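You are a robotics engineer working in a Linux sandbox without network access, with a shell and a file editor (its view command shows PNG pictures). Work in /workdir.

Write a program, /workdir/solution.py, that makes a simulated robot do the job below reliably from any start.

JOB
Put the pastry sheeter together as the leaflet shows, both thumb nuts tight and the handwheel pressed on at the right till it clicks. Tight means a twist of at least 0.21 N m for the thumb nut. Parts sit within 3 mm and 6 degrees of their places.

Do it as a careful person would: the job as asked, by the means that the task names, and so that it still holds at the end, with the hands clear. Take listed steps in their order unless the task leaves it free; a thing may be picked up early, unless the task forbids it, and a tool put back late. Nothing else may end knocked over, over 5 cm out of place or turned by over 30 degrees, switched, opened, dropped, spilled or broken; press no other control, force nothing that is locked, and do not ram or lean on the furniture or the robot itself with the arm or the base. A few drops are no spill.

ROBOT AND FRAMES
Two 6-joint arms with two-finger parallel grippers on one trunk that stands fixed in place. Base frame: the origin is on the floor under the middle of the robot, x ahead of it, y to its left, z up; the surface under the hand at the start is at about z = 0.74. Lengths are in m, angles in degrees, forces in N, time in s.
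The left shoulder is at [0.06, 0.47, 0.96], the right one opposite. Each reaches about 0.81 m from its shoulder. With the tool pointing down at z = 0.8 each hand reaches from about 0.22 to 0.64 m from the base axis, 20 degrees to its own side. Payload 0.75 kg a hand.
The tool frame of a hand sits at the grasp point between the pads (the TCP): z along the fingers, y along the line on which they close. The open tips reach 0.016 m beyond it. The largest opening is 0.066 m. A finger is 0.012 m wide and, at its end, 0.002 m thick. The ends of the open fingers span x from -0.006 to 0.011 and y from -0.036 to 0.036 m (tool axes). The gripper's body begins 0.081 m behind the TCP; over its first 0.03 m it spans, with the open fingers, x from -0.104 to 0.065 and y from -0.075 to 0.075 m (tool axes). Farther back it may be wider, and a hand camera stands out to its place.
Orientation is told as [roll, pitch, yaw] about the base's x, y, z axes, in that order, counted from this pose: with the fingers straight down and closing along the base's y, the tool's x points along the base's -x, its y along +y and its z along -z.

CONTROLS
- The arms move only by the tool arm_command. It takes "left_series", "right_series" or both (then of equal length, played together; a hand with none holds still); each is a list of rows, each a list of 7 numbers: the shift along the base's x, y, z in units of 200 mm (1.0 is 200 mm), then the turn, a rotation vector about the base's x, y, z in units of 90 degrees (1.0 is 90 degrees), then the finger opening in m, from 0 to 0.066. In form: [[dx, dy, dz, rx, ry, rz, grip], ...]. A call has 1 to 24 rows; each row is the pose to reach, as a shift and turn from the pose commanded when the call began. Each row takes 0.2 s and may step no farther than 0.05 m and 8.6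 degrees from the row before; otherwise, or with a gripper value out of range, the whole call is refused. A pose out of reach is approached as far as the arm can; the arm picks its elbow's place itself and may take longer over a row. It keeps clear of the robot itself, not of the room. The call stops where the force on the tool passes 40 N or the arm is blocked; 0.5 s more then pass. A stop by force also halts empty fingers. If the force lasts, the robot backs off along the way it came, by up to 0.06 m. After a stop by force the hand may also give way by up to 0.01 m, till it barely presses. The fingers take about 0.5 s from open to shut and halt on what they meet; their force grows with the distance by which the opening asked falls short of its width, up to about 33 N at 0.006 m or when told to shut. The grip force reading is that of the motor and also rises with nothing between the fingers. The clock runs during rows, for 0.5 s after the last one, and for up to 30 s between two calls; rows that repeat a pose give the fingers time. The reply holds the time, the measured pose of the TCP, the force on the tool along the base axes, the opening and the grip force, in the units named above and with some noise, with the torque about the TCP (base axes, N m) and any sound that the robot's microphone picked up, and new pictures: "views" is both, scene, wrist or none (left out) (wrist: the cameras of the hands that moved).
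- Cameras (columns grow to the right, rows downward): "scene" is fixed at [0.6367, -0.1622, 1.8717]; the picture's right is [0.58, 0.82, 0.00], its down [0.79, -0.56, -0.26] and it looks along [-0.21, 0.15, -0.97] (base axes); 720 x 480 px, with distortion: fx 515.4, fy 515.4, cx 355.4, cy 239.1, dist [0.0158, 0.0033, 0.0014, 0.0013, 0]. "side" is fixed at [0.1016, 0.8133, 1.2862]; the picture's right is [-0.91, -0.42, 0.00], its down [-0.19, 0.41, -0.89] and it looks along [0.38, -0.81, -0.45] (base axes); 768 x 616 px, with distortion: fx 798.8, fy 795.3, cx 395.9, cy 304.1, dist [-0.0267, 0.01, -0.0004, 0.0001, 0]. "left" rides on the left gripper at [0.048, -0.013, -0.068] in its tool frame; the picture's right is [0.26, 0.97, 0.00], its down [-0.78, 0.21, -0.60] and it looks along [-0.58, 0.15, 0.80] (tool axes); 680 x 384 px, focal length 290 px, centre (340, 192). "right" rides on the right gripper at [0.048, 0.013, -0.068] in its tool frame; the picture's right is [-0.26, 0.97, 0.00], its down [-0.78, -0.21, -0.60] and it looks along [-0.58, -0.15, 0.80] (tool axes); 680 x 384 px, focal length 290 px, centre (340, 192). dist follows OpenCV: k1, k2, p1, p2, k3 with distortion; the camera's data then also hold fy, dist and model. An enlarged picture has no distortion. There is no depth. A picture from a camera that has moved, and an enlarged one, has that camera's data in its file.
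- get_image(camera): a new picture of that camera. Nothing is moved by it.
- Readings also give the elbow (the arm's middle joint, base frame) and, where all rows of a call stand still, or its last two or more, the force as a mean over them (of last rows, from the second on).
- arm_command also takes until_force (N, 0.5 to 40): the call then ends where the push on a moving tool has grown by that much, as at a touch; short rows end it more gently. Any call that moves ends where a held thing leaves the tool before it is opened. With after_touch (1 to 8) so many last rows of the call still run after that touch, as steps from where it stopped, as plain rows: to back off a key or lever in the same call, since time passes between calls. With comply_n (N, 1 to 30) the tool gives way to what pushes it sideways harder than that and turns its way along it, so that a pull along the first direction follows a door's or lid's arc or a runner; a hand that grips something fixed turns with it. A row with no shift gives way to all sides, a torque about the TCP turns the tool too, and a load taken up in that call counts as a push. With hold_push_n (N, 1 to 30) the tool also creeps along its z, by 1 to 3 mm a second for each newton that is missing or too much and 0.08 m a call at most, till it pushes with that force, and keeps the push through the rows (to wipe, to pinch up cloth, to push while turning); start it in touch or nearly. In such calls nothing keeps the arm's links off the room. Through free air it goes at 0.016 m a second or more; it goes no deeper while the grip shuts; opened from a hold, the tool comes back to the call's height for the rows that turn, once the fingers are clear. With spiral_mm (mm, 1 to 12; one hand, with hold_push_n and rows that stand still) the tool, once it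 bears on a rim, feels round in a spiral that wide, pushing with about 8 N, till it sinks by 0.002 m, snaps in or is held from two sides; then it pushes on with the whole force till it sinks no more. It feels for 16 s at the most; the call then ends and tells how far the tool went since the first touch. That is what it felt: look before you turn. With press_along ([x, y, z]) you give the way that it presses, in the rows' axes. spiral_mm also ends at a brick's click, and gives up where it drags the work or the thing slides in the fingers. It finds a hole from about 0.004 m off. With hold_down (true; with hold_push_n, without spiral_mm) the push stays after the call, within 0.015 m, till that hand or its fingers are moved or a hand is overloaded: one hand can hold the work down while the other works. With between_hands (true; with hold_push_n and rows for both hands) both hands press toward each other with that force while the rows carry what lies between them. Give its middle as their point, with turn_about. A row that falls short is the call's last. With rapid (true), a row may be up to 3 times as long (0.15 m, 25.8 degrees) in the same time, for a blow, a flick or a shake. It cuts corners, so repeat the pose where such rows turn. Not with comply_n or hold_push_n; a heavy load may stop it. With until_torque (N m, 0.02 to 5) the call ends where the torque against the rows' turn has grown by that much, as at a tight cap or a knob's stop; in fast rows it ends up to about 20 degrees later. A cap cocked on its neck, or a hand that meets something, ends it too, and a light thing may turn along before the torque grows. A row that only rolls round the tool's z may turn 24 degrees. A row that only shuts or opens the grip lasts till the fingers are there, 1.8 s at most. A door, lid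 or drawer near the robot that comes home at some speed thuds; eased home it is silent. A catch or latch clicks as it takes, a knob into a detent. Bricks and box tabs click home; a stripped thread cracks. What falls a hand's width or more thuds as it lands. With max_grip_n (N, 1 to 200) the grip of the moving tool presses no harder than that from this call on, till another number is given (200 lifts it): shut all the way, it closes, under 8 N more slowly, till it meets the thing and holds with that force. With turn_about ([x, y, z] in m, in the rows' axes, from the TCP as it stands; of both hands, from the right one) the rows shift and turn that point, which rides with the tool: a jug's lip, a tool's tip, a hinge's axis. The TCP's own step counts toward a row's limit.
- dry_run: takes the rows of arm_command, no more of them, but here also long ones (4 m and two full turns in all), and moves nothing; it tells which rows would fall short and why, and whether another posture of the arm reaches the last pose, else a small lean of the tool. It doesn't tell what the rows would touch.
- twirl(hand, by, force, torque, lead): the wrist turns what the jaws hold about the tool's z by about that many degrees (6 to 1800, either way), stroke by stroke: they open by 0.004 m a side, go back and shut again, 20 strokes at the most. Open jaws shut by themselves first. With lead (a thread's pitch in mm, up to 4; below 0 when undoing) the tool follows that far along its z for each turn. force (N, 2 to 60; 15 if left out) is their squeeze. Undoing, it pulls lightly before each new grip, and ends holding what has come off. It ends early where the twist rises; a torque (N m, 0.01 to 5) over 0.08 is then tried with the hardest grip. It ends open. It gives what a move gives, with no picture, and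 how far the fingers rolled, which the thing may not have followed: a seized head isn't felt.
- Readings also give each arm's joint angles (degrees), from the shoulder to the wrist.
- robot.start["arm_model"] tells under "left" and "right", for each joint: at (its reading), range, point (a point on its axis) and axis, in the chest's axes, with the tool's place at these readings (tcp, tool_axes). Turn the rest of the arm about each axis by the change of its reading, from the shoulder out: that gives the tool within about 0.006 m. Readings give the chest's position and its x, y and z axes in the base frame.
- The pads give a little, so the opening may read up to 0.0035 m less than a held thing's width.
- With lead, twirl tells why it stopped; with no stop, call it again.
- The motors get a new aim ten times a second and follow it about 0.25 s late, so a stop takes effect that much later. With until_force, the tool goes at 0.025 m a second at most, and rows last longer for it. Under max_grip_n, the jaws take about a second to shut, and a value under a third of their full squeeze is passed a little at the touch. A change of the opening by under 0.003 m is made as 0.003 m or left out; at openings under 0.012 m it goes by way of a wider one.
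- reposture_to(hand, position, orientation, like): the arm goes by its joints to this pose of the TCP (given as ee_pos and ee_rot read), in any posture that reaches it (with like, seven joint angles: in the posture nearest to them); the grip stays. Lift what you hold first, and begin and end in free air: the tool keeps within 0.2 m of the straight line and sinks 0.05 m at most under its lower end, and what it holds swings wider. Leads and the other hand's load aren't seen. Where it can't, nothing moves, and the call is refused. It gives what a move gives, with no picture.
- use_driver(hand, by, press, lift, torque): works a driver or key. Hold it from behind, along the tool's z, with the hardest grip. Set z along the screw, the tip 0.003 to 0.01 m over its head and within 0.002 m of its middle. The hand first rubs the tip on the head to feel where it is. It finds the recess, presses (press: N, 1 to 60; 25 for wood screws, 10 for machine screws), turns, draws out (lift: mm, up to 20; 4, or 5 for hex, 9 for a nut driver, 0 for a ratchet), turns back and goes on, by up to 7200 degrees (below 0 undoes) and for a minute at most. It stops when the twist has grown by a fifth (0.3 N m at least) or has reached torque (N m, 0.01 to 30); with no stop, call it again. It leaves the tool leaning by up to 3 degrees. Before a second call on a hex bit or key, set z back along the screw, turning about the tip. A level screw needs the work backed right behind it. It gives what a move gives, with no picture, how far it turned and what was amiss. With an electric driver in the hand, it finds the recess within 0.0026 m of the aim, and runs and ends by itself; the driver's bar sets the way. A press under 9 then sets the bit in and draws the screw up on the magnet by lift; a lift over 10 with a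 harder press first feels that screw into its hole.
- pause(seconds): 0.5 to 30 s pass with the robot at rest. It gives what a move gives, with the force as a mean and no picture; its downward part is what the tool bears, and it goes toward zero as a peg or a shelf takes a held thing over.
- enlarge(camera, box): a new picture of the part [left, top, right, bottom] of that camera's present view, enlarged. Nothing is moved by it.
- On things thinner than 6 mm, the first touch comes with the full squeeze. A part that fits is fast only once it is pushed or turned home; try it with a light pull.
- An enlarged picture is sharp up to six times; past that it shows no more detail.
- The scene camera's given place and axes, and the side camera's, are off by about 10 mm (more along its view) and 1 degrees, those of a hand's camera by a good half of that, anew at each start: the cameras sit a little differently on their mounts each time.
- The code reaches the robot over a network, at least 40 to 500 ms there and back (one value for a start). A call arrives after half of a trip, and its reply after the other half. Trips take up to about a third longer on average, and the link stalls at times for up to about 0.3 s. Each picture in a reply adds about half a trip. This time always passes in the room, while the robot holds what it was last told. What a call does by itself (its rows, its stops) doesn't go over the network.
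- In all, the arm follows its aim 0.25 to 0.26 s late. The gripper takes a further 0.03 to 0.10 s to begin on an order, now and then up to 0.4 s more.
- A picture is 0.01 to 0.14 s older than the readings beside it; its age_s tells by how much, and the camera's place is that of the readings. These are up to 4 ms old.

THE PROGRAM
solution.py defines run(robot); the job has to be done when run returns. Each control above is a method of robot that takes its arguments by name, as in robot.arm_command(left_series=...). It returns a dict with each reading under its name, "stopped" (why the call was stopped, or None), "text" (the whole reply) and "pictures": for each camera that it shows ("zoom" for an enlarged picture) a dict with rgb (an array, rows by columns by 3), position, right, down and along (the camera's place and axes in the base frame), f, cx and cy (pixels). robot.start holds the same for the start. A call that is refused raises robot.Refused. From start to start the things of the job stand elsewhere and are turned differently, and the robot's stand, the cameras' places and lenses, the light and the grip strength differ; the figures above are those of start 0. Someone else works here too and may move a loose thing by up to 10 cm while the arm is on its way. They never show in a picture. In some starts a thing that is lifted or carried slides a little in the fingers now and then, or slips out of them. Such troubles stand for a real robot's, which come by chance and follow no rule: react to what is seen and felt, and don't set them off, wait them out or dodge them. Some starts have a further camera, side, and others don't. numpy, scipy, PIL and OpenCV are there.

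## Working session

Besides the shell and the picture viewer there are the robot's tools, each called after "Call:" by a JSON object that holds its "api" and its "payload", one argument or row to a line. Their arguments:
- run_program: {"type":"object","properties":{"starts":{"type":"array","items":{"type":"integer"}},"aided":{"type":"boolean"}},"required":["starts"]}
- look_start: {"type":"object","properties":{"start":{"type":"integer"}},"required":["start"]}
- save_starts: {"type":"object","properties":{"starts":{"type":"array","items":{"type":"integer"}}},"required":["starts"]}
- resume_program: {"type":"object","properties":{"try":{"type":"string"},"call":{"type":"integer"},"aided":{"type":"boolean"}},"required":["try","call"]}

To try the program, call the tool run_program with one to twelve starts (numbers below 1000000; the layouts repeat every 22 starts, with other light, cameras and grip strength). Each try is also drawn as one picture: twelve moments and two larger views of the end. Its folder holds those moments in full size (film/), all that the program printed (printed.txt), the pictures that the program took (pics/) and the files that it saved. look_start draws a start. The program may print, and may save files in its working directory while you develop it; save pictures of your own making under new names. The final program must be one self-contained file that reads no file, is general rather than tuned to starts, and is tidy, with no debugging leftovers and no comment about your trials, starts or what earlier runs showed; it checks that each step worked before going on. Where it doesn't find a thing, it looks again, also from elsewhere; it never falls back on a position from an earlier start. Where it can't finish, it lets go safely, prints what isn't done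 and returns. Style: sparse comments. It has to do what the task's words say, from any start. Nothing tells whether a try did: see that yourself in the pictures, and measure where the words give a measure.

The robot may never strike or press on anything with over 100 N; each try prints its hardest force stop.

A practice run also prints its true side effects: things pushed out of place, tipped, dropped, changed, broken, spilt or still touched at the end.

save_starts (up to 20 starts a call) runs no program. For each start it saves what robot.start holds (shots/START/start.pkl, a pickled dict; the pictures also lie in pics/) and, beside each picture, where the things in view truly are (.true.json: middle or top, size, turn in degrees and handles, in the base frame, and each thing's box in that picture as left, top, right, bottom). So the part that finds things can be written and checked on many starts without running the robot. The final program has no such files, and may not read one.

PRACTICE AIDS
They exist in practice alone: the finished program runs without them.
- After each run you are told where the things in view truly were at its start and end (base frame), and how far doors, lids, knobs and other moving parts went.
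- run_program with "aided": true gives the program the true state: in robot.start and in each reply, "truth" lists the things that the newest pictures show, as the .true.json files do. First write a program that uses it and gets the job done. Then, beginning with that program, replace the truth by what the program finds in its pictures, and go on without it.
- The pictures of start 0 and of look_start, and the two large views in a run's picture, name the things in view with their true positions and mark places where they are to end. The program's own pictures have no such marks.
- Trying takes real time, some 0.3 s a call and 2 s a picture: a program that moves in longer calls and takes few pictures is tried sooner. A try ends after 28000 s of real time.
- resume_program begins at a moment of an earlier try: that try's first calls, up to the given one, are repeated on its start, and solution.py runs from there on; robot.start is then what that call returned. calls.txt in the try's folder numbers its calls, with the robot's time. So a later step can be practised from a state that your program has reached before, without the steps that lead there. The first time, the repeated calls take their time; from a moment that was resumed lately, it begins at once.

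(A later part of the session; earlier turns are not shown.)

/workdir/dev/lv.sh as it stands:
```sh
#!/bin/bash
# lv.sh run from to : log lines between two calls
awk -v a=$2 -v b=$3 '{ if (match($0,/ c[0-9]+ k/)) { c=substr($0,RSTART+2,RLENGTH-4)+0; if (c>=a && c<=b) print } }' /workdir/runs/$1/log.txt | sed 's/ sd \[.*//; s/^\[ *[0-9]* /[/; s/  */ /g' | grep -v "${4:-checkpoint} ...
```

```bash
cd /workdir && cat src/80_cell.py && cat src/70_find.py
```

```text
# ---------------------------------------------------------------- the workplace

def around(place, extent):
    return place + np.array(list(itertools.product((-extent, extent), (-extent, extent), (-0.015, 0.02))))


class Workplace:
    """The two arms and what is known of the things on the bench."""

    def __init__(self, robot):
        self.robot, self.kinds, self.parts = robot, make_kinds(), []
        self.seats = make_seats(self.kinds)
        self.scene, self.trunk, self.arms, self.reserved = None, None, [], []
        self.wide = View(robot.start['pictures']['scene'])

    def set_up(self):
        for name in ('scene', 'side', 'left', 'right'):
            picture = self.robot.start['pictures'].get(name)
            world = picture and find_mat(Shot(camera_pose(picture), [View(picture)]))
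            if world is not None:
                break
        else:
            raise Trouble('the mat is not in sight')
        self.scene = inv(world) @ camera_pose(self.robot.start['pictures']['scene'])
        self.trunk = Body(TRUNK, inv(world), 'trunk')
        self.arms = [Arm(self.robot, side, inv(world)) for side in ('left', 'right')]
        for arm in self.arms:
            arm.synchronise()
        for arm in self.arms:
            self.calibrate(arm)
            self.trunk.T = arm.model.base
            self.park(arm)

    def fixtures(self):
        return [FRAME, HOLDERS] + [p for p in self.parts if p.seat]

    def bodies(self, *without):
        return [b for b in [FRAME, HOLDERS] + self.parts if b not in without]

    def terrain(self, *without):
        return Terrain(self.bodies(*without) + [MAT, LEAFLET, self.trunk])

    def park(self, arm):
        if not arm.parked:
            arm.travel(arm.PARKED, self.terrain())

    def take_turn(self, arm):
        for other in self.arms:
            if other is not arm:
                self.park(other)

    def viewpoints(self, arm, target, distances, floor, count=1500):
        """Readings at which the hand's camera looks at target past the fingers, well above the level floor."""
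        rng = np.random.default_rng(len(arm.model.sightings))
        sight = Rotation.from_euler('zyz', rng.uniform([-180, 0, -180], [180, 58, 180], (count, 3)), True).as_matrix()
        seen_at = np.column_stack([rng.uniform(-0.35, 0.35, count), rng.uniform(-0.38, -0.22, count), np.ones(count)])
        cameras = np.tile(np.eye(4), (count, 1, 1))
        cameras[:, :3, :3] = sight @ DOWN @ Rotation.from_rotvec(np.cross(unit(seen_at), Z)).as_matrix()
        cameras[:, :3, 3] = target + sight[:, :, 2] * rng.uniform(*distances, (count, 1))
        tools = cameras @ inv(arm.model.mount)
        arm.fix = np.eye(4)
        q, cost = arm.postures(tools)
        terrain, found = self.terrain(), []
        for i in np.argsort(cost)[:min(np.isfinite(cost).sum(), 120)]:
            points = arm.outline(tools[i], WIDE)[::4]
            if points[:, 2].min() > floor and terrain.headroom(points)[-1] > 0.025:
                found.append((q[i], cost[i], cameras[i]))
        return found

    def calibrate(self, arm):
        """Looks at the sheeter's frame from many postures, each time from the least known."""
        landmarks, middle = [FRAME, MAT], 0.07 * Z
        corners = np.array(list(itertools.product((-0.1, 0.1), (-0.11, 0.11), (0, 0.15))))
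        for _ in range(14):
            known = len(arm.model.sightings)
            if known >= 7:
                return
            views = self.viewpoints(arm, middle, (0.24, 0.42), 0.24 if known < 2 else 0.19)
            if not views:
                break
            if known < 2:
                views.sort(key=lambda v: v[1] + norm(v[0] - arm.q))
                q = next(v[0] for v in views if norm(v[0] - arm.q) > 0.3)
            else:
                q = max(views, key=lambda v: np.linalg.slogdet(arm.model.doubt(v[0]))[1] - 0.3 * v[1])[0]
            self.take_turn(arm)
            arm.travel(q, self.terrain())
            arm.sight(arm.shoot(*[corners] * (known > 1)), landmarks, [FRAME], fresh=known < 4)
        if len(arm.model.sightings) < 4:
            raise Trouble(f'the {arm.side} hand does not see the sheeter')

    def missing(self, kind):
        return sum(s.kind is kind for s in self.seats) - sum(p.kind is kind for p in self.parts)

    def overview(self):
        """A shot of the whole bench from the fixed camera, with the arms out of the way."""
        self.take_turn(None)
        shot = Shot(self.scene, [View(self.robot.get_image(camera='scene')['pictures']['scene'])])
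        locate_scene(shot, self.bodies())
        shot.views += close_up(self.robot, 'scene', shot, apply(FRAME.T, FRAME.shape.vertices))
        located = fit(shot, [shot], [FRAME, MAT], self.bodies(), 3 * MM, stiffness(0.02, 1 * DEG))
        log(f'overview {located.score:.2f}') #DBG
        keep('overview', shot, [FRAME, MAT], self.bodies()) #DBG
        self.scene = shot.T
        return shot

    def witness(self, arm):
        """The fixed camera's close view of what the arm holds."""
        shot = Shot(self.scene, [self.wide], [Body(b.shape, inv(self.scene) @ b.T, b.name, b.margin) for b in arm.links()])
        shot.views = close_up(self.robot, 'scene', shot, apply(arm.tool @ arm.load.T, arm.load.shape.vertices))
        return shot

    def closer(self, shot, camera, points):
        return Shot(shot.T, shot.views[:1] + close_up(self.robot, camera, shot, points), shot.riders)

    def examine(self, shot, camera, kinds, place, radius, without=None):
        """Takes a closer picture of a place and names the part there, or returns None."""
        closer = self.closer(shot, camera, around(place, max(kind.shape.radius for kind in kinds) + radius))
        found = [identify(closer, kind, place, radius, self.bodies(without)) for kind in kinds]
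        _, merit, part = max(found, key=lambda f: f[0])
        keep('examine', closer, [part] if part else [], self.bodies(without)) #DBG
        log(f' examine {camera}', (place / MM).round(), [(k.name, round(float(f[1]), 2)) for k, f in zip(kinds, found)], part and tell(part.T)) #DBG
        return part if merit > 0.5 else None

    def hunt(self, shot, camera, kinds):
        """Adds the missing parts of these kinds that the shot shows."""
        for kind in sorted(kinds, key=lambda k: (k.holder is None, -k.shape.radius)):
            if self.missing(kind) and kind.holder is not None:
                part = Part(kind, kind.holder.copy())
                if self.confirm(self.closer(shot, camera, apply(part.T, part.shape.vertices)), part, 3 * MM) > 0.4:
                    self.parts.append(part)
            tried = []
            while self.missing(kind) and len(tried) < 5:
                places = (p for p, _ in patches(shot, kind, self.bodies())
                          if all(norm(p - t) > kind.shape.radius * 0.6 for t in tried))
                place = next(places, None)
                if place is None:
                    break
                tried.append(place)
                alike = [k for k in self.kinds.values() if self.missing(k) and k.small and k.colour == kind.colour]
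                part = self.examine(shot, camera, alike if kind.small else [kind], place, 0.016 if kind.small else 0.05)
                if part:
                    self.parts.append(part)

    def confirm(self, shot, part, reach):
        """Fits a part that should be about where it was, and returns the merit of that."""
        others = self.bodies(part)
        located = fit(part, [shot], [part], others, reach, resting(part, reach, 4 * DEG), gap=4)
        merit = located.score * tint(shot, part, others)
        log(f' confirm {part.name} {located.score:.2f} {merit:.2f} n {located.count}', tell(part.T)) #DBG
        keep('confirm', shot, [part], others) #DBG
        return merit


# ---------------------------------------------------------------- finding things

MAT_TOP = 0.755


def plan_view(shot, view, xs, ys, z):
    """The picture as a map of the level z, with rows along xs, and which of its cells are in view."""
    grid = np.stack(np.broadcast_arrays(xs[:, None], ys[None], z), -1)
    C = apply(inv(shot.T), grid)
    uv = view.project(C).astype(np.float32)
    return cv2.remap(view.rgb, uv, None, cv2.INTER_LINEAR).astype(np.float32), view.contains(uv) & (C[..., 2] > 0)


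def find_mat(shot):
    """The world's pose in the frame of shot, whose z is the base's, from the blue of the mat."""
    cell = 5 * MM
    xs, ys = np.arange(-0.1, 1.1, cell), np.arange(-0.9, 0.9, cell)
    image, seen = plan_view(shot, shot.views[0], xs, ys, MAT_TOP)
    bright = image.min(2)
    white = np.median(image[seen & (bright >= np.percentile(bright[seen], 80))], axis=0)
    r, g, b = ((image + 8) / white).transpose(2, 0, 1)
    blue = (b > 1.3 * r) & (b > 1.08 * g) & (b > 0.25)
    votes = (seen * (blue - 0.6 * (~blue & (b > 0.55)) - 0.1 * ~blue)).astype(np.float32)
    size = tuple(round((high - low) * MM / cell) | 1 for low, high in (MAT_Y, MAT_X))
    best = 0, None
    for angle in np.arange(-60, 61):
        M = cv2.getRotationMatrix2D((len(ys) / 2, len(xs) / 2), angle, 1)
        level = cv2.warpAffine(votes, M, votes.shape[::-1], flags=cv2.WARP_INVERSE_MAP | cv2.INTER_LINEAR)
        _, share, _, (j, i) = cv2.minMaxLoc(cv2.blur(level, size, borderType=cv2.BORDER_CONSTANT))
        if share > best[0]:
            y, x = M @ [j, i, 1] * cell + [ys[0], xs[0]]
            best = share, pose([x, y, MAT_TOP], turn(Z * angle * DEG)) @ at(-np.mean(MAT_X), 0, 0)
    return best[1] if best[0] > 0.1 else None


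def locate_scene(shot, others=()):
    """Settles a fixed camera whose pose is off by a little, mostly by a turn about itself."""
    prior = hinged(shot.T, np.zeros(3), stiffness([6 * MM, 6 * MM, 12 * MM], 1.0 * DEG, shot.T[:3, :3]))
    return search(shot, [shot], [FRAME, MAT], others, prior, 5 * MM, 1500)


def beyond_mat(point):
    """How far a point lies outside the mat, and the way out over that edge."""
    gaps = np.r_[MAT_X[0] * MM - point[0], point[0] - MAT_X[1] * MM, MAT_Y[0] * MM - point[1], point[1] - MAT_Y[1] * MM]
    return gaps.max(), (-X, X, -Y, Y)[gaps.argmax()]


def settle(kind, T):
    """How a part that is level with the mat at T may come to lie: on it, off it or over its edge."""
    centre, corners = apply(T, kind.shape.centre), apply(T, kind.shape.vertices)
    gap, out = beyond_mat(centre)
    feet = (corners[corners[:, 2] < 1.5 * MM] - centre) @ out + gap
    poses = [T] if gap < 7 * MM else []
    if gap > -5 * MM and feet.min() < 0 and feet.max() > 17 * MM:
        tip = np.cross(Z, out) * np.arcsin(-BENCH / feet.max())
        poses.append(moved(T, np.r_[0, 0, 0, tip], (centre - gap * out) * [1, 1, 0]))
    if gap > -3 * MM and feet.min() > -14 * MM or not poses:
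        poses.append(moved(T, BENCH * Z))
    return poses


def resting(part, shift, angle, rise=1.0 * MM):
    """What is known of the pose of a part that lies somewhere about here."""
    level = np.abs(part.T[2, :3]).max() > np.cos(3 * DEG) or part.kind.holder is not None
    rise, lean = (rise, 1.0 * DEG) if level else (4 * MM, 8 * DEG)
    return stiffness([shift, shift, rise], [lean, lean, angle])


def gripped(T, tool, slip, settled=False):
    """What is known of the pose T of a part between the fingers; slip widens the ways it can slide."""
    play = np.array([0.6, 0.4, 0.6, 0.6, 0.6, 0.6]) * (0.33 if settled else 1) * (1 + slip) ** 0.5
    spread = np.hypot(play, [2.5 * min(slip, 4), 0, 2.5 * min(slip, 4), 0, 5 * slip, 0])
    return hinged(T, apply(tool, 0.01 * Z), stiffness(spread[:3] * MM, spread[3:] * DEG, tool[:3, :3]))


def colours(rgb, white):
    """Which pixels could belong to the mat, and which to parts of each colour."""
    r, g, b = np.moveaxis((rgb.astype(np.float32) + 6) / (white + 6), -1, 0)
    warmth, value = np.log(r / b), np.maximum(np.maximum(r, g), b)
    green = g > 1.12 * np.maximum(r, b)
    mat = (warmth < -0.24) & ~green
    grey = ~mat & ~green & (warmth < 0.25)
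    return {'mat': mat, 'green': green, 'warm': ~mat & ~green & ~grey, 'steel': grey,
            'black': grey & (value < 0.6), 'glare': grey & (value > 0.7)}


def whiteness(shot):
    """The colour of the bench and the sheeter's pale frame in this shot."""
    image, seen = plan_view(shot, shot.views[0], np.arange(-0.22, 0.3, 0.005), np.arange(-0.6, 0.6, 0.005), BENCH)
    pixels = image[seen]
    if len(pixels) < 50:
        return np.full(3, 200.0)
    grey = pixels[np.ptp(pixels, axis=1) < 0.22 * pixels.max(1) + 1]
    if len(grey) < 50:
        return np.full(3, 200.0)
    return np.maximum(np.median(grey[grey.min(1) >= np.percentile(grey.min(1), 70)], axis=0), 110)


def silhouette(size, project, bodies):
    mask = np.zeros(size, np.uint8)
    for body in bodies:
        for corners in body.shape.corners:
            uv = np.clip(project(apply(body.T, corners)), -3000, 3000)
            cv2.fillConvexPoly(mask, cv2.convexHull(np.round(uv).astype(np.int32)), 1)
    return mask


def tint(shot, part, others):
    """The share of the part's outline in the shot that has its colour, less that of a rim around it."""
    back = inv(shot.T)
    centre = apply(back, part.centre)
    view = max(shot.views, key=lambda v: v.f * v.contains(v.project(centre)))
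    step = max(int(0.5 * MM * view.f / max(centre[2], 0.02)), 1)
    rgb = cv2.blur(view.rgb, (3, 3))[::step, ::step]

    def mask(bodies):
        return silhouette(rgb.shape[:2], lambda P: view.project(apply(back, P)) / step, bodies)

    front = [b for b in list(others) + shot.covers() if b is not part and norm(b.centre - part.centre) < 0.3
             and apply(back, apply(b.T, b.shape.vertices))[:, 2].min() > 0]
    own, free = mask([part]), mask(front) == 0
    width = 2 * max(int(3 * MM * view.f / max(centre[2], 0.02) / step), 2) + 1
    rim = cv2.dilate(own, np.ones((width, width), np.uint8)) > cv2.dilate(own, np.ones((3, 3), np.uint8))
    inside, around = rgb[(own > 0) & free], rgb[rim & free]
    if min(len(inside), len(around)) < 10:
        return 0.7
    classes = colours(inside, whiteness(shot))
    like = classes[part.kind.colour]
    if part.kind.colour == 'warm' and beyond_mat(part.centre)[0] < 0:
        like = like | classes['glare']
    if part.kind.colour == 'black':
        like = classes['steel'] & ~classes['glare']
    shaded = inside.max(1) < 0.6 * np.percentile(around.max(1), 75)
    share = min((like | shaded).mean(), 3 * like.mean() + (part.kind.colour in ('black', 'steel')))
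    if part.kind.colour != 'steel' and like.any():
        usual = np.median(inside[like], axis=0) + 8
        ratio = np.log((around + 8.0) / usual)
        share -= ((np.abs(ratio.mean(1)) < 0.3) & (np.ptp(ratio, axis=1) < 0.14)).mean()
    return np.clip(1.2 * share, 0, 1)


def guesses(shot, kind, place, radius, count):
    """The count poses for each way of lying, within radius of place, that best match the edges."""
    back, eye = inv(shot.T), shot.T[:3, 3]
    centre = apply(back, place)
    view = max(shot.views, key=lambda v: v.f * v.contains(v.project(centre)))
    one = Shot(shot.T, [view], shot.riders)
    grain = max(1.0 * MM if kind.small else 1.8 * MM, radius / 50)
    k = int(np.clip(np.round(np.log2(grain * view.f / max(centre[2], 0.02))), 0, 4))
    span = int(np.clip(radius * view.f / max(centre[2], 0.02) / 2 ** k, 2, 70))
    maps = np.pad(view.closeness(k), ((0, 0), (span, span), (span, span)), constant_values=0.15)
    windows = np.lib.stride_tricks.sliding_window_view(maps, (2 * span + 1,) * 2, (1, 2))
    chosen = []
    for rest in kind.rests:
        found = []
        for heading in kind.headings(rest, 24 if kind.small else 72):
            T = settle(kind, pose(place * [1, 1, 0]) @ heading)[0]
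            P, t = one.visible(view, Body(kind.shape, T), (), 2 ** k * (2.5 if kind.small else 4))
            if len(P) < 12:
                continue
            uv = view.project(apply(back, P))
            tangent = view.project(apply(back, P + 1e-4 * t)) - uv
            b = np.round(np.arctan2(-tangent[:, 0], tangent[:, 1]) * 8 / np.pi).astype(int) % 8
            u, v = (uv / 2 ** k + 1.5).astype(int).T
            _, top, _, peak = cv2.minMaxLoc(windows[b, v, u].mean(0))
            middle = apply(T, kind.shape.centre)
            ray = shot.T[:3, :3] @ view.rays(view.project(apply(back, middle)) + (np.array(peak) - span) * 2 ** k)
            found.append(((top - 0.2) * len(P) ** 0.3, heading, ray / min(ray[2], -0.05)))
        taken = []
        for rate, heading, ray in sorted(found, key=lambda f: -f[0]):
            if len(taken) < count and all(kind.likeness(heading, other)[1] > 17 * DEG for other in taken):
                taken.append(heading)
                height = apply(heading, kind.shape.centre)[2] - eye[2]
                for T in settle(kind, pose((eye + ray * height) * [1, 1, 0]) @ heading):
                    chosen.append((rate, moved(T, ray * [1, 1, 0] * (apply(T, kind.shape.centre)[2] - eye[2] - height))))
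    return [T for rate, T in chosen if rate > 0.55 * max(c[0] for c in chosen)]


def appraise(shot, part, located, others, trust=0.0):
    """The merit of a fitted part, from 0 to 1, and its rank among rival explanations.

    The colour of a part that is expected there counts at least trust."""
    merit = 0 if clashes(part, others) else located.score * max(tint(shot, part, others), trust)
    usual = 1 if part.T[2, 2] > 0.8 or part.kind.holder is not None else 0.95 if part.kind.small else 0.75
    floating = beyond_mat(part.centre)[0] > 2.5 * MM and apply(part.T, part.shape.vertices)[:, 2].min() > -6 * MM
    return merit, merit * located.count ** 0.15 * usual * (0.88 if floating else 1)


def identify(shot, kind, place, radius, others, trust=0.0):
    """The best explanation of the shot by a part of this kind near place: rank, merit and part."""
    best = 0, 0, None
    for T in guesses(shot, kind, place, radius, 3 if kind.small else 2):
        part = Part(kind, T)
        near = [b for b in others if norm(b.centre - part.centre) < b.shape.radius + 0.2]
        prior = resting(part, 2 * MM, (6 if kind.small else 2.5) * DEG)
        merit, rank = appraise(shot, part, search(part, [shot], [part], near, prior, 0.8 * MM, 600, 1, 4), near, trust)
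        if rank > best[0]:
            best = rank, merit, part
    return best


def clashes(part, others):
    points = apply(part.T, part.kind.skin[::3])
    return any((other.distance(points) < (-3 if other is MAT else -1) * MM).mean() > 0.04 for other in [MAT, *others]
               if other is not part and other is not HOLDERS
               and norm(other.centre - part.centre) < other.shape.radius + part.shape.radius)


def patches(shot, kind, known):
    """Places where the shot shows the kind's colour and nothing known, the likeliest first."""
    cell, level = 2 * MM, 8 * MM
    xs, ys = np.arange(-0.24, 0.28, cell), np.arange(-0.68, 0.68, cell)
    image, seen = plan_view(shot, shot.views[0], xs, ys, level)
    eye = shot.T[:3, 3]

    def project(P):
        P = eye + (P - eye) * (level - eye[2]) / np.minimum(P[:, 2:] - eye[2], -0.01)
        return (P[:, 1::-1] - [ys[0], xs[0]]) / cell

    hidden = cv2.dilate(silhouette(seen.shape, project, known + shot.covers()), np.ones((3, 3), np.uint8))
    hidden[np.ix_(xs > 0.19, (ys > -0.3) & (ys < 0.22))] = 1
    on_mat = cv2.erode(silhouette(seen.shape, project, [MAT]), np.ones((7, 7), np.uint8)) > 0
    classes = colours(image, whiteness(shot))
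    like = {'steel': classes['steel'] & on_mat, 'warm': classes['warm'] | classes['glare'] & on_mat}
    like = (like.get(kind.colour, classes[kind.colour]) & seen & (hidden == 0)).astype(np.float32)
    if kind.small:
        response = cv2.blur(like, (11, 11)) - 1.3 * cv2.blur(like, (35, 35))
    else:
        response = cv2.GaussianBlur(like, (0, 0), 11) - 0.3 * cv2.blur(like, (101, 101))
    response[xs < -0.228] = 0
    while True:
        _, top, _, (j, i) = cv2.minMaxLoc(response)
        if top < 0.15:
            return
        yield np.array([xs[i], ys[j], level]), top
        cv2.circle(response, (j, i), 12 if kind.small else 28, 0, -1)
```

```bash
cd /workdir && cat src/40_parts.py && cat src/05_dbg.py dev/mk.sh dev/x_go.py dev/x_res.py dev/x_par.py
```

```text
# ---------------------------------------------------------------- the kit

SIDES = (-1, 1)
BENCH = -15 * MM
MAT_X, MAT_Y = (-207, 138), (-428, 428)


def at(x, y, z, R=None):
    return pose(np.array([x, y, z]) * MM, R)


def spins(axis, count):
    return [pose(R=turn(axis * 2 * np.pi * k / count)) for k in range(count)]


def frame_shape():
    s = Shape().box((-85, 85), (-100, 100), (3, 15), 1.7)
    for i, j in itertools.product(SIDES, SIDES):
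        s.lathe((62 * i, 78 * j, 0), Z, [(15, 7), (75.1, 7)])
        s.lathe((62 * i, 78 * j, 0), Z, [(75.1, 3.5), (84, 3.5), (87, 1.2)], rings=[0])
        s.prism(1, (78.1 * j, 91.9 * j), [(12.1 * i, 15), (29.9 * i, 15), (29.9 * i, 134.9),
                                          (13.8 * i, 134.9), (12.1 * i, 131.7)])
        s.box((23.8 * i, 27.1 * i), (30.2 * j, 59.8 * j), (15, 20.7))
    for j in SIDES:
        s.box((-12.1, 12.1), (78.1 * j, 91.9 * j), (15, 40))
        s.lathe((-21 * j, 85 * j, 0), Z, [(134.9, 3.85), (153.6, 3.85), (155.1, 2.9)], rings=[0, 2])
        s.box((-33.4, -29.9), (73.1 * j, 80.5 * j), (90, 130))
        s.box((-42.3, -38.4), (73.1 * j, 84.4 * j), (90, 124))
        s.box((-38.4, -29.9), (80.5 * j, 84.4 * j), (90, 126))
        s.box((-38.4, -33.4), (73.1 * j, 80.5 * j), (90, 94))
    return s.done()


def holder_shape():
    s = Shape()
    for i, j in itertools.product(SIDES, SIDES):
        for x in (10, 90):
            s.solid(list(itertools.product((x + 6.5 * i, x + 10.5 * i), (287 + 83 * j, 293 + 83 * j), (0, 26))))
        s.solid(list(itertools.product((-170 + 2 * i, -170 + 6 * i), (55 * j - 6, 55 * j + 6), (0, 13))))
        s.solid(list(itertools.product((-168, -127), (-190 + 8 * j, -190 + 12 * j), (0, 15))))
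        s.solid(list(itertools.product((-147.5 + 24 * i, -147.5 + 34 * i), (-198, -182), (0, 10))))
    for y in (-300, -375):
        s.solid(list(itertools.product((-163, -157), (y - 3, y + 3), (0, 9))))
    s.solid(list(itertools.product((-100, -49), (205, 375), (0, 7.5))))
    return s.done()


def block_shape(height, notch=None):
    s = Shape(0.35)
    solid = notch or height
    for ends, w in (((-10.35, -7.5), 16.95), ((-7.5, 7.5), 11.5), ((7.5, 10.35), 16.95)):
        s.prism(1, ends, [(x * i, z) for i in SIDES for x, z in ((w - 1.7, 0), (w, 2.3), (w, solid))])
        for i in SIDES if notch else ():
            s.prism(1, ends, [(6.5 * i, notch), (w * i, notch), (w * i, height),
                              (8.35 * i, height), (6.5 * i, height - 3.1)])
    return s.done()


def roller_shape(spline):
    s = Shape().lathe((0, 0, 0), Y, [(-73.4, 16.8), (-71.5, 19), (71.5, 19), (73.4, 16.8)])
    for j in SIDES:
        s.lathe((0, 0, 0), Y * j, [(73.4, 5.95), (99.9, 5.95)])
    if spline:
        s.lathe((0, 0, 0), -Y, [(99.9, 4.2), (112, 4.2), (116, 2.5)], rings=[2])
    return s.done()


def table_shape():
    s = Shape().box((-27.9, 27.9), (-65.9, 65.9), (10, 12.5))
    for i in SIDES:
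        s.box((-27.9, 27.9), (63.4 * i, 65.9 * i), (12.5, 23))
        s.box((24.6 * i, 27 * i), (-60.4, 60.4), (0, 10))
        s.box((-11.8, 11.8), (65.9 * i, 88.8 * i), (10, 12.5))
        s.ring((0, 78 * i, 12.5), Z, 4.3).ring((0, 78 * i, 10), Z, 4.6)
    return s.done()


def pan_shape():
    s = Shape()
    s.solid(list(itertools.product((-19.3, 19.3), (-71.9, 71.9), (0, 2))))
    for i, (out, half, along) in itertools.product(SIDES, ((X, 22.3, 71.9 * Y), (Y, 74.9, 19.3 * X))):
        foot = np.outer(SIDES, along) + i * half * out
        rim, wall = foot + 15.9 * Z, 3 * i * out
        s.solid(np.vstack([foot, rim, foot - wall, rim - wall]))
        s.edge(*foot, -Z, i * out, 2.6)
        s.edge(*rim, Z, i * out, 0.9)
        s.edge(*rim - wall, Z, -i * out, 1.3)
    return s.done()


def bridge_shape():
    s = Shape().box((-30, 30), (-96, 96), (0, 5.8)).box((-7, 7), (-34.8, 34.8), (5.8, 27.7), 2.8)
    return s.ring((-21, 85, 5.8), Z, 4.55).ring((21, -85, 5.8), Z, 4.55).done()


def nut_shape():
    def core(*fineness):
        return Shape(*fineness).lathe((0, 0, 0), Z, [(0, 9), (5, 9)]).ring((0, 0, 18), Z, 4.35).ring((0, 0, 0), Z, 5.35)

    s = core(0.35, 0.45).lathe((0, 0, 0), Z, [(5.8, 14.15), (6.5, 14.8), (17.2, 14.8), (18, 14.15)], rings=[0, 3])
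    teeth = core(0.3, 0.15).lathe((0, 0, 0), Z, [(5.5, 13.2), (6.5, 14.2), (17, 14.2), (18, 13.2)], [], False)
    rim = np.array(spins(Z, 48))[:, :3, 0] * np.resize([15, 14.2], (48, 1))
    normals = unit(np.cross(rim - np.roll(rim, 1, 0), Z))
    for k, out in enumerate(normals):
        for z, face in ((5.5, -Z), (18, Z)):
            teeth.edge(*0.935 * rim[[k - 1, k]] + z * Z, face, unit(face + out))
            teeth.edge(*rim[[k - 1, k]] + z * Z - face, out, unit(face + out))
        if k % 2 == 0:
            teeth.edge(rim[k] + 9 * Z, rim[k] + 14 * Z, out, normals[k + 1])
    s.fine = teeth.done()
    return s.done()


def wheel_shape():
    s = Shape().lathe((0, 0, 0), Y, [(-7, 35), (-4, 38), (4, 38), (7, 35)])
    s.lathe((0, 0, 0), Y, [(7, 11), (15, 11)], rings=[1])
    s.lathe((31, 0, 0), Y, [(-32, 3.7), (-28, 5.8), (-20, 5.8), (-7, 3.5)], rings=[0])
    s.ring((0, 7, 0), Y, 29).ring((0, -7, 0), Y, 29).ring((0, -7.1, 0), Y, 11)
    return s.ring((0, 15, 0), Y, 5.95).done()


FRAME = Body(frame_shape(), pose(), 'frame')
MAT = Body(Shape(2).box(MAT_X, MAT_Y, (-15, 0), 2).done(), pose(), 'mat')
HOLDERS = Body(holder_shape(), pose(), 'holders', 1.5 * MM)
LEAFLET = Body(Shape().prism(1, (-340, 260), [(168, -15), (340, -15), (340, 225), (262, 225)]).done(), pose(), 'leaflet')
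TRUNK = Shape().box((-50, 170), (-592, 592), (600, 822)).done()


class Kind:
    """A kind of part. twins leave it looking the same; downs are the ways it can lie."""

    def __init__(self, name, colour, shape, twins, downs, holder=None, weight=0.4):
        self.name, self.colour, self.shape, self.twins = name, colour, shape, np.array(twins)
        self.holder, self.weight = holder, weight
        self.skin = skin(shape.corners, 2.5 * MM)
        self.small, self.long = shape.radius < 0.035, shape.radius > 0.07
        self.ends = np.outer(SIDES, Y) * shape.high[:, 1].max() * self.long
        self.rests = []
        for down in downs:
            R = swing(unit(down), -Z)
            low = (shape.vertices @ R.T)[:, 2].min()
            self.rests.append(pose(-R @ shape.centre * [1, 1, 0] - low * Z, R))
        self.grasps = []

    def likeness(self, A, B):
        """The twin of pose A that is turned least from B, and that angle."""
        twins = A @ self.twins
        cosines = (np.einsum('nij,ij->n', twins[:, :3, :3], B[:3, :3]) - 1) / 2
        return twins[cosines.argmax()], np.arccos(min(cosines.max(), 1))

    def headings(self, rest, count):
        """The rest turned about the vertical in count steps, without those that look the same."""
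        poses = []
        for spin in spins(Z, count):
            if not poses or self.likeness(spin @ rest, poses[0])[1] > np.pi / count:
                poses.append(spin @ rest)
            else:
                break
        return poses

    def pinch(self, closing, width, places, tilts, depth=0.0, cost=0.0, down=-Z):
        """Adds grasps whose fingertips reach depth past one of the places."""
        for point, tilt, flip in itertools.product(places, tilts, SIDES):
            y, z = closing * flip, turn(closing * tilt * DEG) @ down
            x = np.cross(y, z)
            T = at(*(np.array(point) + (depth - 16) * z - 3 * x), np.column_stack([x, y, z]))
            points = hand_points((width + 5) * MM)
            if self.shape.distance(apply(T, np.vstack([points, points[::2] - 0.012 * Z]))).min() > 0.8 * MM:
                arm = np.array(point) * MM - self.shape.centre
                droop = self.weight * abs(np.cross(arm, closing)[2]) / 0.06
                self.grasps.append(Grasp(T, width * MM, cost + 15 * norm(arm) + droop ** 2))
        return self


class Part(Body):
    def __init__(self, kind, T):
        super().__init__(kind.shape, T, kind.name)
        self.kind, self.seat, self.failures, self.tries, self.score = kind, None, [], 0, 0


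class Grasp:
    def __init__(self, T, width, cost):
        self.T, self.width, self.cost, self.doubts = T, width, cost, {}


def make_kinds():
    around, leaning, halves = range(-180, 180, 15), range(-60, 61, 15), spins(Z, 2)
    kinds = []
    for name, colour, height, notch, levels in (('lower bearing', 'warm', 26.7, 14.3, (9,)),
                                                ('gap block', 'green', 41, 28.5, (13, 22)),
                                                ('top block', 'black', 26.8, None, (11, 17))):
        block = Kind(name, colour, block_shape(height, notch), halves, (-Z, Y, X, Z))
        block.pinch(Y, 20.7, [(x, 0, z) for x in (-5, 0, 5) for z in levels], around)
        kinds.append(block.pinch(X, 33.9, [(0, 9, height * share) for share in (0.45, 0.7)], around, 3.5, cost=0.5))
    steel = Kind('steel roller', 'steel', roller_shape(True), spins(Y, 24), [-Z], at(10, 290, 22.6), 4.8)
    wood = Kind('wooden roller', 'warm', roller_shape(False),
                [a @ b for a in spins(Y, 24) for b in halves], [-Z], at(90, 290, 22.6), 3.2)
    for roller, ahead in ((steel, 12), (wood, 20)):
        places = [(0, y, 0) for y in (-ahead, 0, ahead)]
        kinds.append(roller.pinch(X, 37, places, leaning, 8).pinch(X, 37.5, places, leaning, 4, cost=1))
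    table = Kind('dough table', 'steel', table_shape(), halves, (-Z, Z, X), weight=1.4)
    table.pinch(X, 55.5, [(0, y, 8) for y in (0, -20, -40)], around, 2)
    for tilt in range(-60, 61, 10):
        table.pinch(Y, 2.5, [(x, -64.65, 14 + 5.2 * abs(np.sin(tilt * DEG))) for x in (-20, 0, 20)],
                    [tilt], cost=1)
    pan = Kind('flour pan', 'warm', pan_shape(), halves, (-Z, Z, X))
    pan.pinch(X, 44.8, [(0, 0, 9), (0, -20, 9)], around, 2.5)
    pan.pinch(X, 44.8, [(0, -35, 12), (0, -50, 12)], leaning, 2.5, cost=0.5)
    pan.pinch(X, 2.6, [(21.1, y, 8) for y in (-20, 0, 20)] + [(21.1, y, 9.5) for y in (-42, 42)], leaning, cost=1)
    guard = Kind('finger guard', 'warm', Shape().box((-1.55, 1.55), (-79.6, 79.6), (-22.5, 22.5), 0.5).done(),
                 [a @ b for a in spins(Y, 2) for b in halves], [X], at(-170, 0, 22.5))
    guard.pinch(X, 3.1, [(0, y, z) for y in (0, -12, -24, -36, -46) for z in (4, 10)], leaning)
    # The hand's camera has to see one end of the guard.
    guard.grasps = [g for g in guard.grasps if apply(inv(g.T), guard.ends - 0.01 * Z)[:, 0].max() < 0.037]
    bridge = Kind('bridge plate', 'steel', bridge_shape(), halves, [-Z], at(-74.5, 290, 8.5), 3.2)
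    bridge.pinch(X, 14, [(0, y, 13) for y in (0, -14)], leaning)
    nut = Kind('thumb nut', 'warm', nut_shape(), spins(Z, 24), (-Z, X, Z))
    nut.pinch(Y, 28.5, [(0, 0, 12)], range(-70, 71, 10), 3.5)
    nut.pinch(Y, 28.5, [(0, 0, 9)], range(-180, 180, 10), 3, cost=0.5)
    wheel = Kind('handwheel', 'warm', wheel_shape(), [pose()], [(0, 1, -0.33), (-0.38, -1, 0)],
                 at(-147.6, -190, 38.2), 1.6)
    for tilt in around:
        wheel.pinch(Y, 14, [turn(Y * tilt * DEG) @ Z * 31], [tilt], 2)
    return {kind.name: kind for kind in kinds + [table, pan, guard, bridge, nut, wheel]}


class Seat:
    """A place in the sheeter.

    A part goes in along way, meets guides at the distances gates before the end and may slide
    the last drop. It halts short of the end if it then has to be screwed or pressed home.
    lean points to a guide that is taller than the one opposite."""

    def __init__(self, kind, label, T, gates, drop=0.0, short=0.0, way=-Z, turns=None, lean=0 * X, leeway=5):
        self.kind, self.label, self.T, self.done, self.failures = kind, label, T, False, []
        self.gates, self.drop, self.short = np.atleast_1d(gates) * MM, drop * MM, short * MM
        self.way, self.lean, self.leeway = way, lean * MM, leeway * DEG
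        self.turns = kind.twins if turns is None else np.array(turns)
        self.axle = unit(turn_vector(self.turns[2, :3, :3])) if len(self.turns) >= 24 else 0 * X

    def nearest(self, T):
        """The seated pose that is turned least from T."""
        home = self.kind.likeness(self.T, T)[0]
        if self.axle.any():
            home[:3, :3] = swing(T[:3, :3] @ self.axle, home[:3, :3] @ self.axle) @ T[:3, :3]
        return home

    def distance(self, T):
        """How far a part in pose T still has to go."""
        return (self.T[:3, 3] - T[:3, 3]) @ self.way

    def awkwardness(self, poses):
        """The cost of letting the part go in poses that lean away from the seat's."""
        axis = self.T[:3, :3].T @ self.way
        upright = self.kind.holder is None
        return upright * (np.arccos(np.minimum(poses[:, :3, :3] @ axis @ self.way, 1)) / self.leeway) ** 2


def make_seats(kinds):
    def pair(name, z, entry, drop):
        return [Seat(kinds[name], f'{side} {name}', at(0, 85 * j, z), entry, drop)
                for side, j in (('left', 1), ('right', -1))]

    def single(name, T, *rest, **more):
        return Seat(kinds[name], name, T, *rest, **more)

    def rocked(axis, pivot, angles):
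        """Leaning poses from which a part falls into place."""
        return [a @ moved(pose(), np.r_[0, 0, 0, axis * angle * DEG], np.array(pivot) * MM) @ b
                for angle in angles for a in spins(Z, 2 if angle else 1) for b in spins(Z, 2)]

    return [single('flour pan', at(0, 0, 15), (120, 6), 2.5, turns=rocked(Y, (22.4, 0, 1.5), (0, 7, 14, 21, 28)), leeway=11),
            *pair('lower bearing', 40, 95, 18),
            single('steel roller', at(0, 0, 60.3), 25, 6),
            *pair('gap block', 66.7, 68, 18),
            single('wooden roller', at(0, 0, 101.2), 25, 6),
            *pair('top block', 107.7, 27, 12),
            *(Seat(kinds['dough table'], f'{side} dough table', at(x, 0, 65.1), 12, 6,
                   turns=rocked(X, (0, -78, 11), (0, 6, 12))) for side, x in (('back', 62), ('front', -62))),
            single('finger guard', at(-35.9, 0, 116.5), 30, 12, lean=X),
            single('bridge plate', at(0, 0, 135), 20, 6),
            Seat(kinds['thumb nut'], 'left thumb nut', at(-21, 85, 140.8), 14.3, short=7.3),
            Seat(kinds['thumb nut'], 'right thumb nut', at(21, -85, 140.8), 14.3, short=7.3),
            single('handwheel', at(0, -114.5, 60.3), 16.5, 5, 1, Y, spins(Y, 24))]


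import pickle, time, os #DBG
np.set_printoptions(suppress=True, precision=2, linewidth=170) #DBG
UNITS = np.repeat([MM, DEG], 3) #DBG
DEV = {'on': False, 'n': 0, 't0': time.time(), 'robot': None} #DBG
def log(*a): #DBG
    if DEV['on']: #DBG
        with open('log.txt', 'a') as f: print(f"[{time.time()-DEV['t0']:4.0f} c{getattr(DEV['robot'],'calls',0)} k{DEV['n']}]", *a, file=f) #DBG
    elif DEV.get('echo'): print(*a) #DBG
def keep(tag, shot, bodies, others=()): #DBG
    if not DEV['on']: return #DBG
    os.makedirs('keep', exist_ok=True); DEV['n'] += 1 #DBG
    def pack(b): return (b.kind.name if hasattr(b, 'kind') else b.name, b.T.copy(), b.margin, b.shape.corners if b.name in ('fingers', 'load', 'palm', 'forearm') else None) #DBG
    views = [(cv2.imencode('.jpg', v.rgb[..., ::-1], [1, 97, cv2.IMWRITE_JPEG_SAMPLING_FACTOR, cv2.IMWRITE_JPEG_SAMPLING_FACTOR_444])[1], v.f, v.c) for v in shot.views] #DBG
    pickle.dump(dict(tag=tag, T=shot.T.copy(), views=views, riders=[pack(b) for b in shot.riders], bodies=[pack(b) for b in bodies], others=[pack(b) for b in others]), open(f"keep/{DEV['n']:03d}.pkl", 'wb')) #DBG
def tell(T): return f"p={(T[:3,3]/MM).round(1)} r={(turn_vector(T[:3,:3])/DEG).round(1)}" #DBG
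def checkpoint(job): #DBG
    if DEV['on']: save_state(job) #DBG
def moves(arm, before, path, aims, ways, free): #DBG
    if not DEV['on']: return #DBG
    with open('moves.pkl', 'ab') as f: pickle.dump(dict(call=DEV['robot'].calls, side=arm.side, before=before, path=path, aims=aims, ways=ways, free=free, q=arm.q, sag=arm.sag.copy(), band=arm.band.copy(), load=arm.load and arm.load.name, force=arm.reply[arm.side + '_contact_force'], miss=offset(arm.model.tool(arm.q), arm.model.tool(path[-1]))), f) #DBG
STOP_AT = () #DBG
class Halt(Exception): pass #DBG
def torques(arm): #DBG
    if not DEV['on'] or arm.reply['stopped']: return #DBG
    w = np.r_[arm.reply[arm.side + '_contact_force'], arm.reply[arm.side + '_moment']] #DBG
    load, arm.load = arm.load, None; own = arm.play(arm.q)[0] - arm.sag; arm.load = load #DBG
    with open('torques.pkl', 'ab') as f: pickle.dump(dict(call=DEV['robot'].calls, side=arm.side, aim=arm.aim, q=arm.q, own=own, tau=arm.chain.jacobian(arm.q)[1].T @ w, w=w, load=load and load.name), f) #DBG
#!/bin/bash
# mk.sh extra files... -> solution.py (dev build)
cd /workdir; (echo 'import os; os.environ.setdefault("OPENBLAS_NUM_THREADS","1")'; cat src/*.py dev/harness.py "$@") > solution.py; python3 -m py_compile solution.py
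PATIENCE = 4
run = harness(run)
PATIENCE = 4
@harness
def run(robot):
    job = restore(robot, RUN, CALL)
    try:
        for i in WHICH:
            if not job.seats[i].done: job.fill(job.seats[i])
    except Halt: checkpoint(job); return
    except Trouble as t: print('Giving up', t)
    job.stand_back()
```

```bash
cd /workdir && dev/lv.sh 030_start52 874 990 'zzzz' 190 | cut -c1-190 | head -70; cat dev/harness.py
```

```text
[c874 k239] sight right wrong 0.5 score 0.51 n 11 [ 0.03 -0.15 -0.01 -0.04 -0. -0.03]
[c874 k240] inspect right thumb nut 0.65 n 402 [-1.45 -0.66 0.82 -1.15 2.73 0. ]
[c874 k241] checkpoint 874
[c874 k241] == handwheel
[c874 k241] plan handwheel: right g25 w14 cost 4.6 via 0 [0.0, 4.1] tilt [1, 60] open 20 rel 5 
[c877 k241] recheck handwheel 0.85 0.85 n 501 p=[-148. -189.9 36.9] r=[ 0.1 2.9 -0. ] by [-0.23 0.15 -1.1 ]
[c879 k242] at grasp [-0.22 0.23 0.92 -0.09 -0.22 -0.25]
[c880 k242] shut 13.6 of 14.0 force 29.6 [-0.19 0.34 0.45 0.11 -0.03 -0.16]
[c883 k242] feel 0.82 n 531 scale 1 [-0.08 -0.32 -0.55 0.61 -0.44 -0.01]
[c883 k243] plan handwheel: right g42 w14 cost 3.9 via 0 [3.9] tilt [60] open 20 rel 2 
[c886 k243] sight right wrong 0.5 score 0.69 n 275 [ 0.49 0.78 0.13 0.05 -0.01 -0.19]
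[c886 k244] feel 0.86 n 540 scale 0.4 [-0.04 -0.02 -0. 0.07 -0.02 -0.01]
[c887 k245] above [ 2.16 -22.13 0.93 0.34 -0.46 -0.4 ]
[c888 k245] peck [ 1.16 -11.37 0.01 0.11 -0.63 -0.4 ]
[c889 k245] down 0 [ 0.96 -2.59 -0.43 0.3 -0.1 -0.41]
[c894 k245] sight right wrong 0.5 score 0.78 n 251 [ 0.23 -0.05 -0.43 -0.04 -0.08 0.02]
[c894 k246] inspect handwheel 0.84 n 603 [ 0.7 -2.64 -1.24 0.82 0. -0.1 ]
[c894 k247] checkpoint 894
[c894 k247] == handwheel
[c894 k247] pressing right [ 0 70 60] 0.8 level 1
[c894 k247] pressing right [ 0 70 45] 0.8 level 2
[c894 k247] pressing right [ 0 70 225] 0.8 level 3
[c897 k247] sight right wrong 0.5 score 0.67 n 104 [ 0.17 0.54 0.12 -0.06 -0.09 0.13]
[c899 k248] press [0. 2. 0.] torque [ 0.92 -0.09 -0.18 0.09 0.1 -0. ] lead [ 0.65 -0.41 -0.26 0.15 -0.34 0.25]
[c900 k248] press [0. 5. 0.] torque [ 2.29 -0.22 -0.44 0.23 0.25 -0. ] lead [ 1.16 -0.84 -0.25 0.38 -0.06 -0.09]
[c901 k248] press [0. 8. 0.] torque [ 3.67 -0.35 -0.7 0.36 0.4 -0.01] lead [ 1.67 -1.15 -0.29 0.44 0.07 -0.1 ]
[c902 k248] press [ 0. 11. 0.] torque [ 5.05 -0.47 -0.97 0.5 0.55 -0.01] lead [ 2.17 -1.29 -0.29 0.53 0.1 -0.1 ]
[c903 k248] press [ 0. 14. 0.] torque [ 6.43 -0.6 -1.23 0.63 0.7 -0.01] lead [ 2.7 -1.45 -0.25 0.61 0.09 -0.02]
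[c904 k248] press [ 0. 17. 0.] torque [ 7.8 -0.73 -1.49 0.77 0.85 -0.01] lead [ 3.06 -0.84 -0.18 0.16 0.08 -0.13]
[c907 k248] sight right wrong 0.5 score 0.85 n 219 [ 0.42 -0.17 0.17 0.06 0.01 0.14]
[c907 k249] inspect handwheel 0.87 n 1030 [ 0.68 -0.41 -1.1 0.42 0. 0.08]
[c907 k250] TROUBLE the handwheel has not clicked
[c907 k250] checkpoint 907
[c907 k250] == handwheel
[c907 k250] pressing right [ 0 70 60] 0.8 level 1
[c907 k250] pressing right [ 0 70 45] 0.8 level 2
[c907 k250] pressing right [ 0 70 225] 0.8 level 3
[c910 k250] sight right wrong 0.5 score 0.67 n 114 [ 0.4 0.3 0.22 -0.03 -0.14 0.16]
[c912 k251] press [0. 2. 0.] torque [ 0.92 -0.09 -0.18 0.09 0.1 -0. ] lead [ 0.89 0.03 -0.22 0.31 -0.07 -0.16]
[c913 k251] press [0. 5. 0.] torque [ 2.29 -0.22 -0.45 0.23 0.25 -0. ] lead [ 1.39 -0.46 -0.02 0.29 0.16 -0.34]
[c914 k251] press [0. 8. 0.] torque [ 3.67 -0.35 -0.71 0.36 0.4 -0.01] lead [ 1.86 -0.66 -0.21 0.11 0.26 -0.22]
[c917 k251] sight right wrong 0.5 score 0.81 n 215 [ 0.6 -0.29 0.01 0.07 0. 0.08]
[c917 k252] inspect handwheel 0.87 n 1048 [ 0.33 -0.35 -1.09 0.25 -0. -0.09]
[c917 k253] TROUBLE the handwheel has not clicked
[c917 k253] checkpoint 917
[c917 k253] == handwheel
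[c917 k253] pressing right [ 0 70 60] 0.8 level 1
[c917 k253] pressing right [ 0 70 45] 0.8 level 2
[c917 k253] pressing right [ 0 70 225] 0.8 level 3
[c920 k253] sight right wrong 0.5 score 0.66 n 116 [ 0.23 0.32 0.24 -0.01 -0.14 0.17]
[c922 k254] press [0. 2. 0.] torque [ 0.92 -0.09 -0.18 0.09 0.1 -0. ] lead [ 0.88 -0. -0.37 0.38 0.11 -0.28]
[c923 k254] press [0. 5. 0.] torque [ 2.29 -0.22 -0.45 0.23 0.25 -0. ] lead [ 1.39 -0.41 0.13 0.27 -0.02 -0.44]
[c926 k254] sight right wrong 0.5 score 0.82 n 229 [ 0.22 -0.3 0.14 0.05 0.04 0.09]
[c926 k255] inspect handwheel 0.87 n 1027 [ 0.18 -0.36 -1.04 0.28 0. -0.11]
[c926 k256] TROUBLE the handwheel has not clicked
[c926 k256] checkpoint 926
[c926 k256] == handwheel
[c926 k256] pressing right [ 0 70 60] 0.8 level 1
[c926 k256] pressing right [ 0 70 45] 0.8 level 2
[c926 k256] pressing right [ 0 70 225] 0.8 level 3
[c929 k256] sight right wrong 0.5 score 0.70 n 115 [ 0.52 -0.17 0.56 0.02 -0.12 0.09]
[c931 k257] press [0. 2. 0.] torque [ 0.92 -0.09 -0.18 0.09 0.1 -0. ] lead [ 0.94 -0.14 -0.6 0.35 -0.11 0.02]
[c932 k257] press [0. 5. 0.] torque [ 2.29 -0.22 -0.45 0.23 0.25 -0. ] lead [ 1.42 -0.6 -0.77 0.29 0.12 -0.02]
[c933 k257] press [0. 8. 0.] torque [ 3.66 -0.35 -0.72 0.36 0.4 -0.01] lead [ 1.92 -0.87 -0.58 0.63 0.31 -0.34]
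[c934 k257] press [ 0. 11. 0.] torque [ 5.04 -0.49 -0.99 0.5 0.55 -0.01] lead [ 2.39 -0.62 -0.55 -0.24 0.45 0.06]
[c937 k257] sight right wrong 0.5 score 0.82 n 224 [ 0.59 -0.33 0.09 0.06 0.01 0.1 ]
[c937 k258] inspect handwheel 0.86 n 1045 [-0.05 -0.44 -1.01 0.26 0. -0.19]
[c937 k259] TROUBLE the handwheel has not clicked
[c937 k259] checkpoint 937
[c937 k259] == handwheel
import traceback
class Rec:
    def __init__(self, robot):
        self.__dict__.update(r=robot, start=robot.start, Refused=robot.Refused, calls=0, last=robot.start)
    def __getattr__(self, name):
        f = getattr(self.r, name)
        def call(**k):
            self.calls += 1
            out = f(**k)
            if 'time' in out and 'left_ee_pos' in out: self.last = out
            if 'heard' in out.get('text', '') or out.get('stopped'):
                log('   !', name, out.get('stopped'), [l for l in out.get('text', '').split('\n') if 'heard' in l])
            return out
        return call
def harness(body):
    def run(robot):
        cv2.setNumThreads(1)
        robot = Rec(robot); DEV.update(on=True, robot=robot)
        try: body(robot)
        except Exception:
            log(traceback.format_exc()); print(traceback.format_exc()[-500:])
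        import resource; log('END cpu', round(time.process_time()), 'rss', resource.getrusage(0).ru_maxrss>>10)
    return run
ARM_STATE = ('q', 'aim', 'grip', 'sag', 'band', 'unsure', 'fix', 'width', 'opening')
def slim(start):
    s = {k: v for k, v in start.items() if k != 'pictures'}
    s['pictures'] = {n: {k: v for k, v in p.items() if k != 'rgb'} for n, p in start['pictures'].items()}
    return s
def save_state(job):
    r = DEV['robot']
    d = dict(start=slim(r.start), scene=job.scene, calls=r.calls, done=[s.done for s in job.seats],
             parts=[(p.name, p.T, job.seats.index(p.seat) if p.seat else None) for p in job.parts],
             arms=[dict({k: getattr(a, k) for k in ARM_STATE}, adrift=a.adrift, base0=a.model.base0, x=a.model.x, cov=a.model.covariance,
                        sightings=a.model.sightings, load=a.load and (a.load.name, a.load.T)) for a in job.arms])
    pickle.dump(d, open(f'ck_{r.calls}.pkl', 'wb')); log('checkpoint', r.calls)
def restore(robot, run, call):
    import glob
    d = pickle.load(open(sorted(glob.glob(f'/workdir/runs/{run}*/ck_{call}.pkl'), key=len)[0], 'rb'))
    robot.start, robot.calls = d['start'], d['calls']
    for side in ('left', 'right'): robot.start['pictures'][side]['rgb'] = np.zeros((384, 680, 3), np.uint8)
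    robot.start['pictures']['scene']['rgb'] = np.zeros((480, 720, 3), np.uint8)
    job = Job(robot); job.scene = d['scene']; job.arms = []
    for name, T, seat in d['parts']:
        p = Part(job.kinds[name], T); p.seat = None if seat is None else job.seats[seat]; job.parts.append(p)
    for i, s in enumerate(job.seats): s.done = d['done'][i] if 'done' in d else any(p.seat is s for p in job.parts)
    for side, s in zip(('left', 'right'), d['arms']):
        a = Arm(robot, side, s['base0']); job.arms.append(a)
        for k in ARM_STATE: setattr(a, k, s[k])
        a.model._use(s['x']); a.model.covariance, a.model.sightings = s['cov'], s['sightings']
        a.adrift = s.get('adrift', False); job.trunk = Body(TRUNK, a.model.base, 'trunk')
        a.load = s['load'] and Part(job.kinds[s['load'][0]], s['load'][1])
    return job
```

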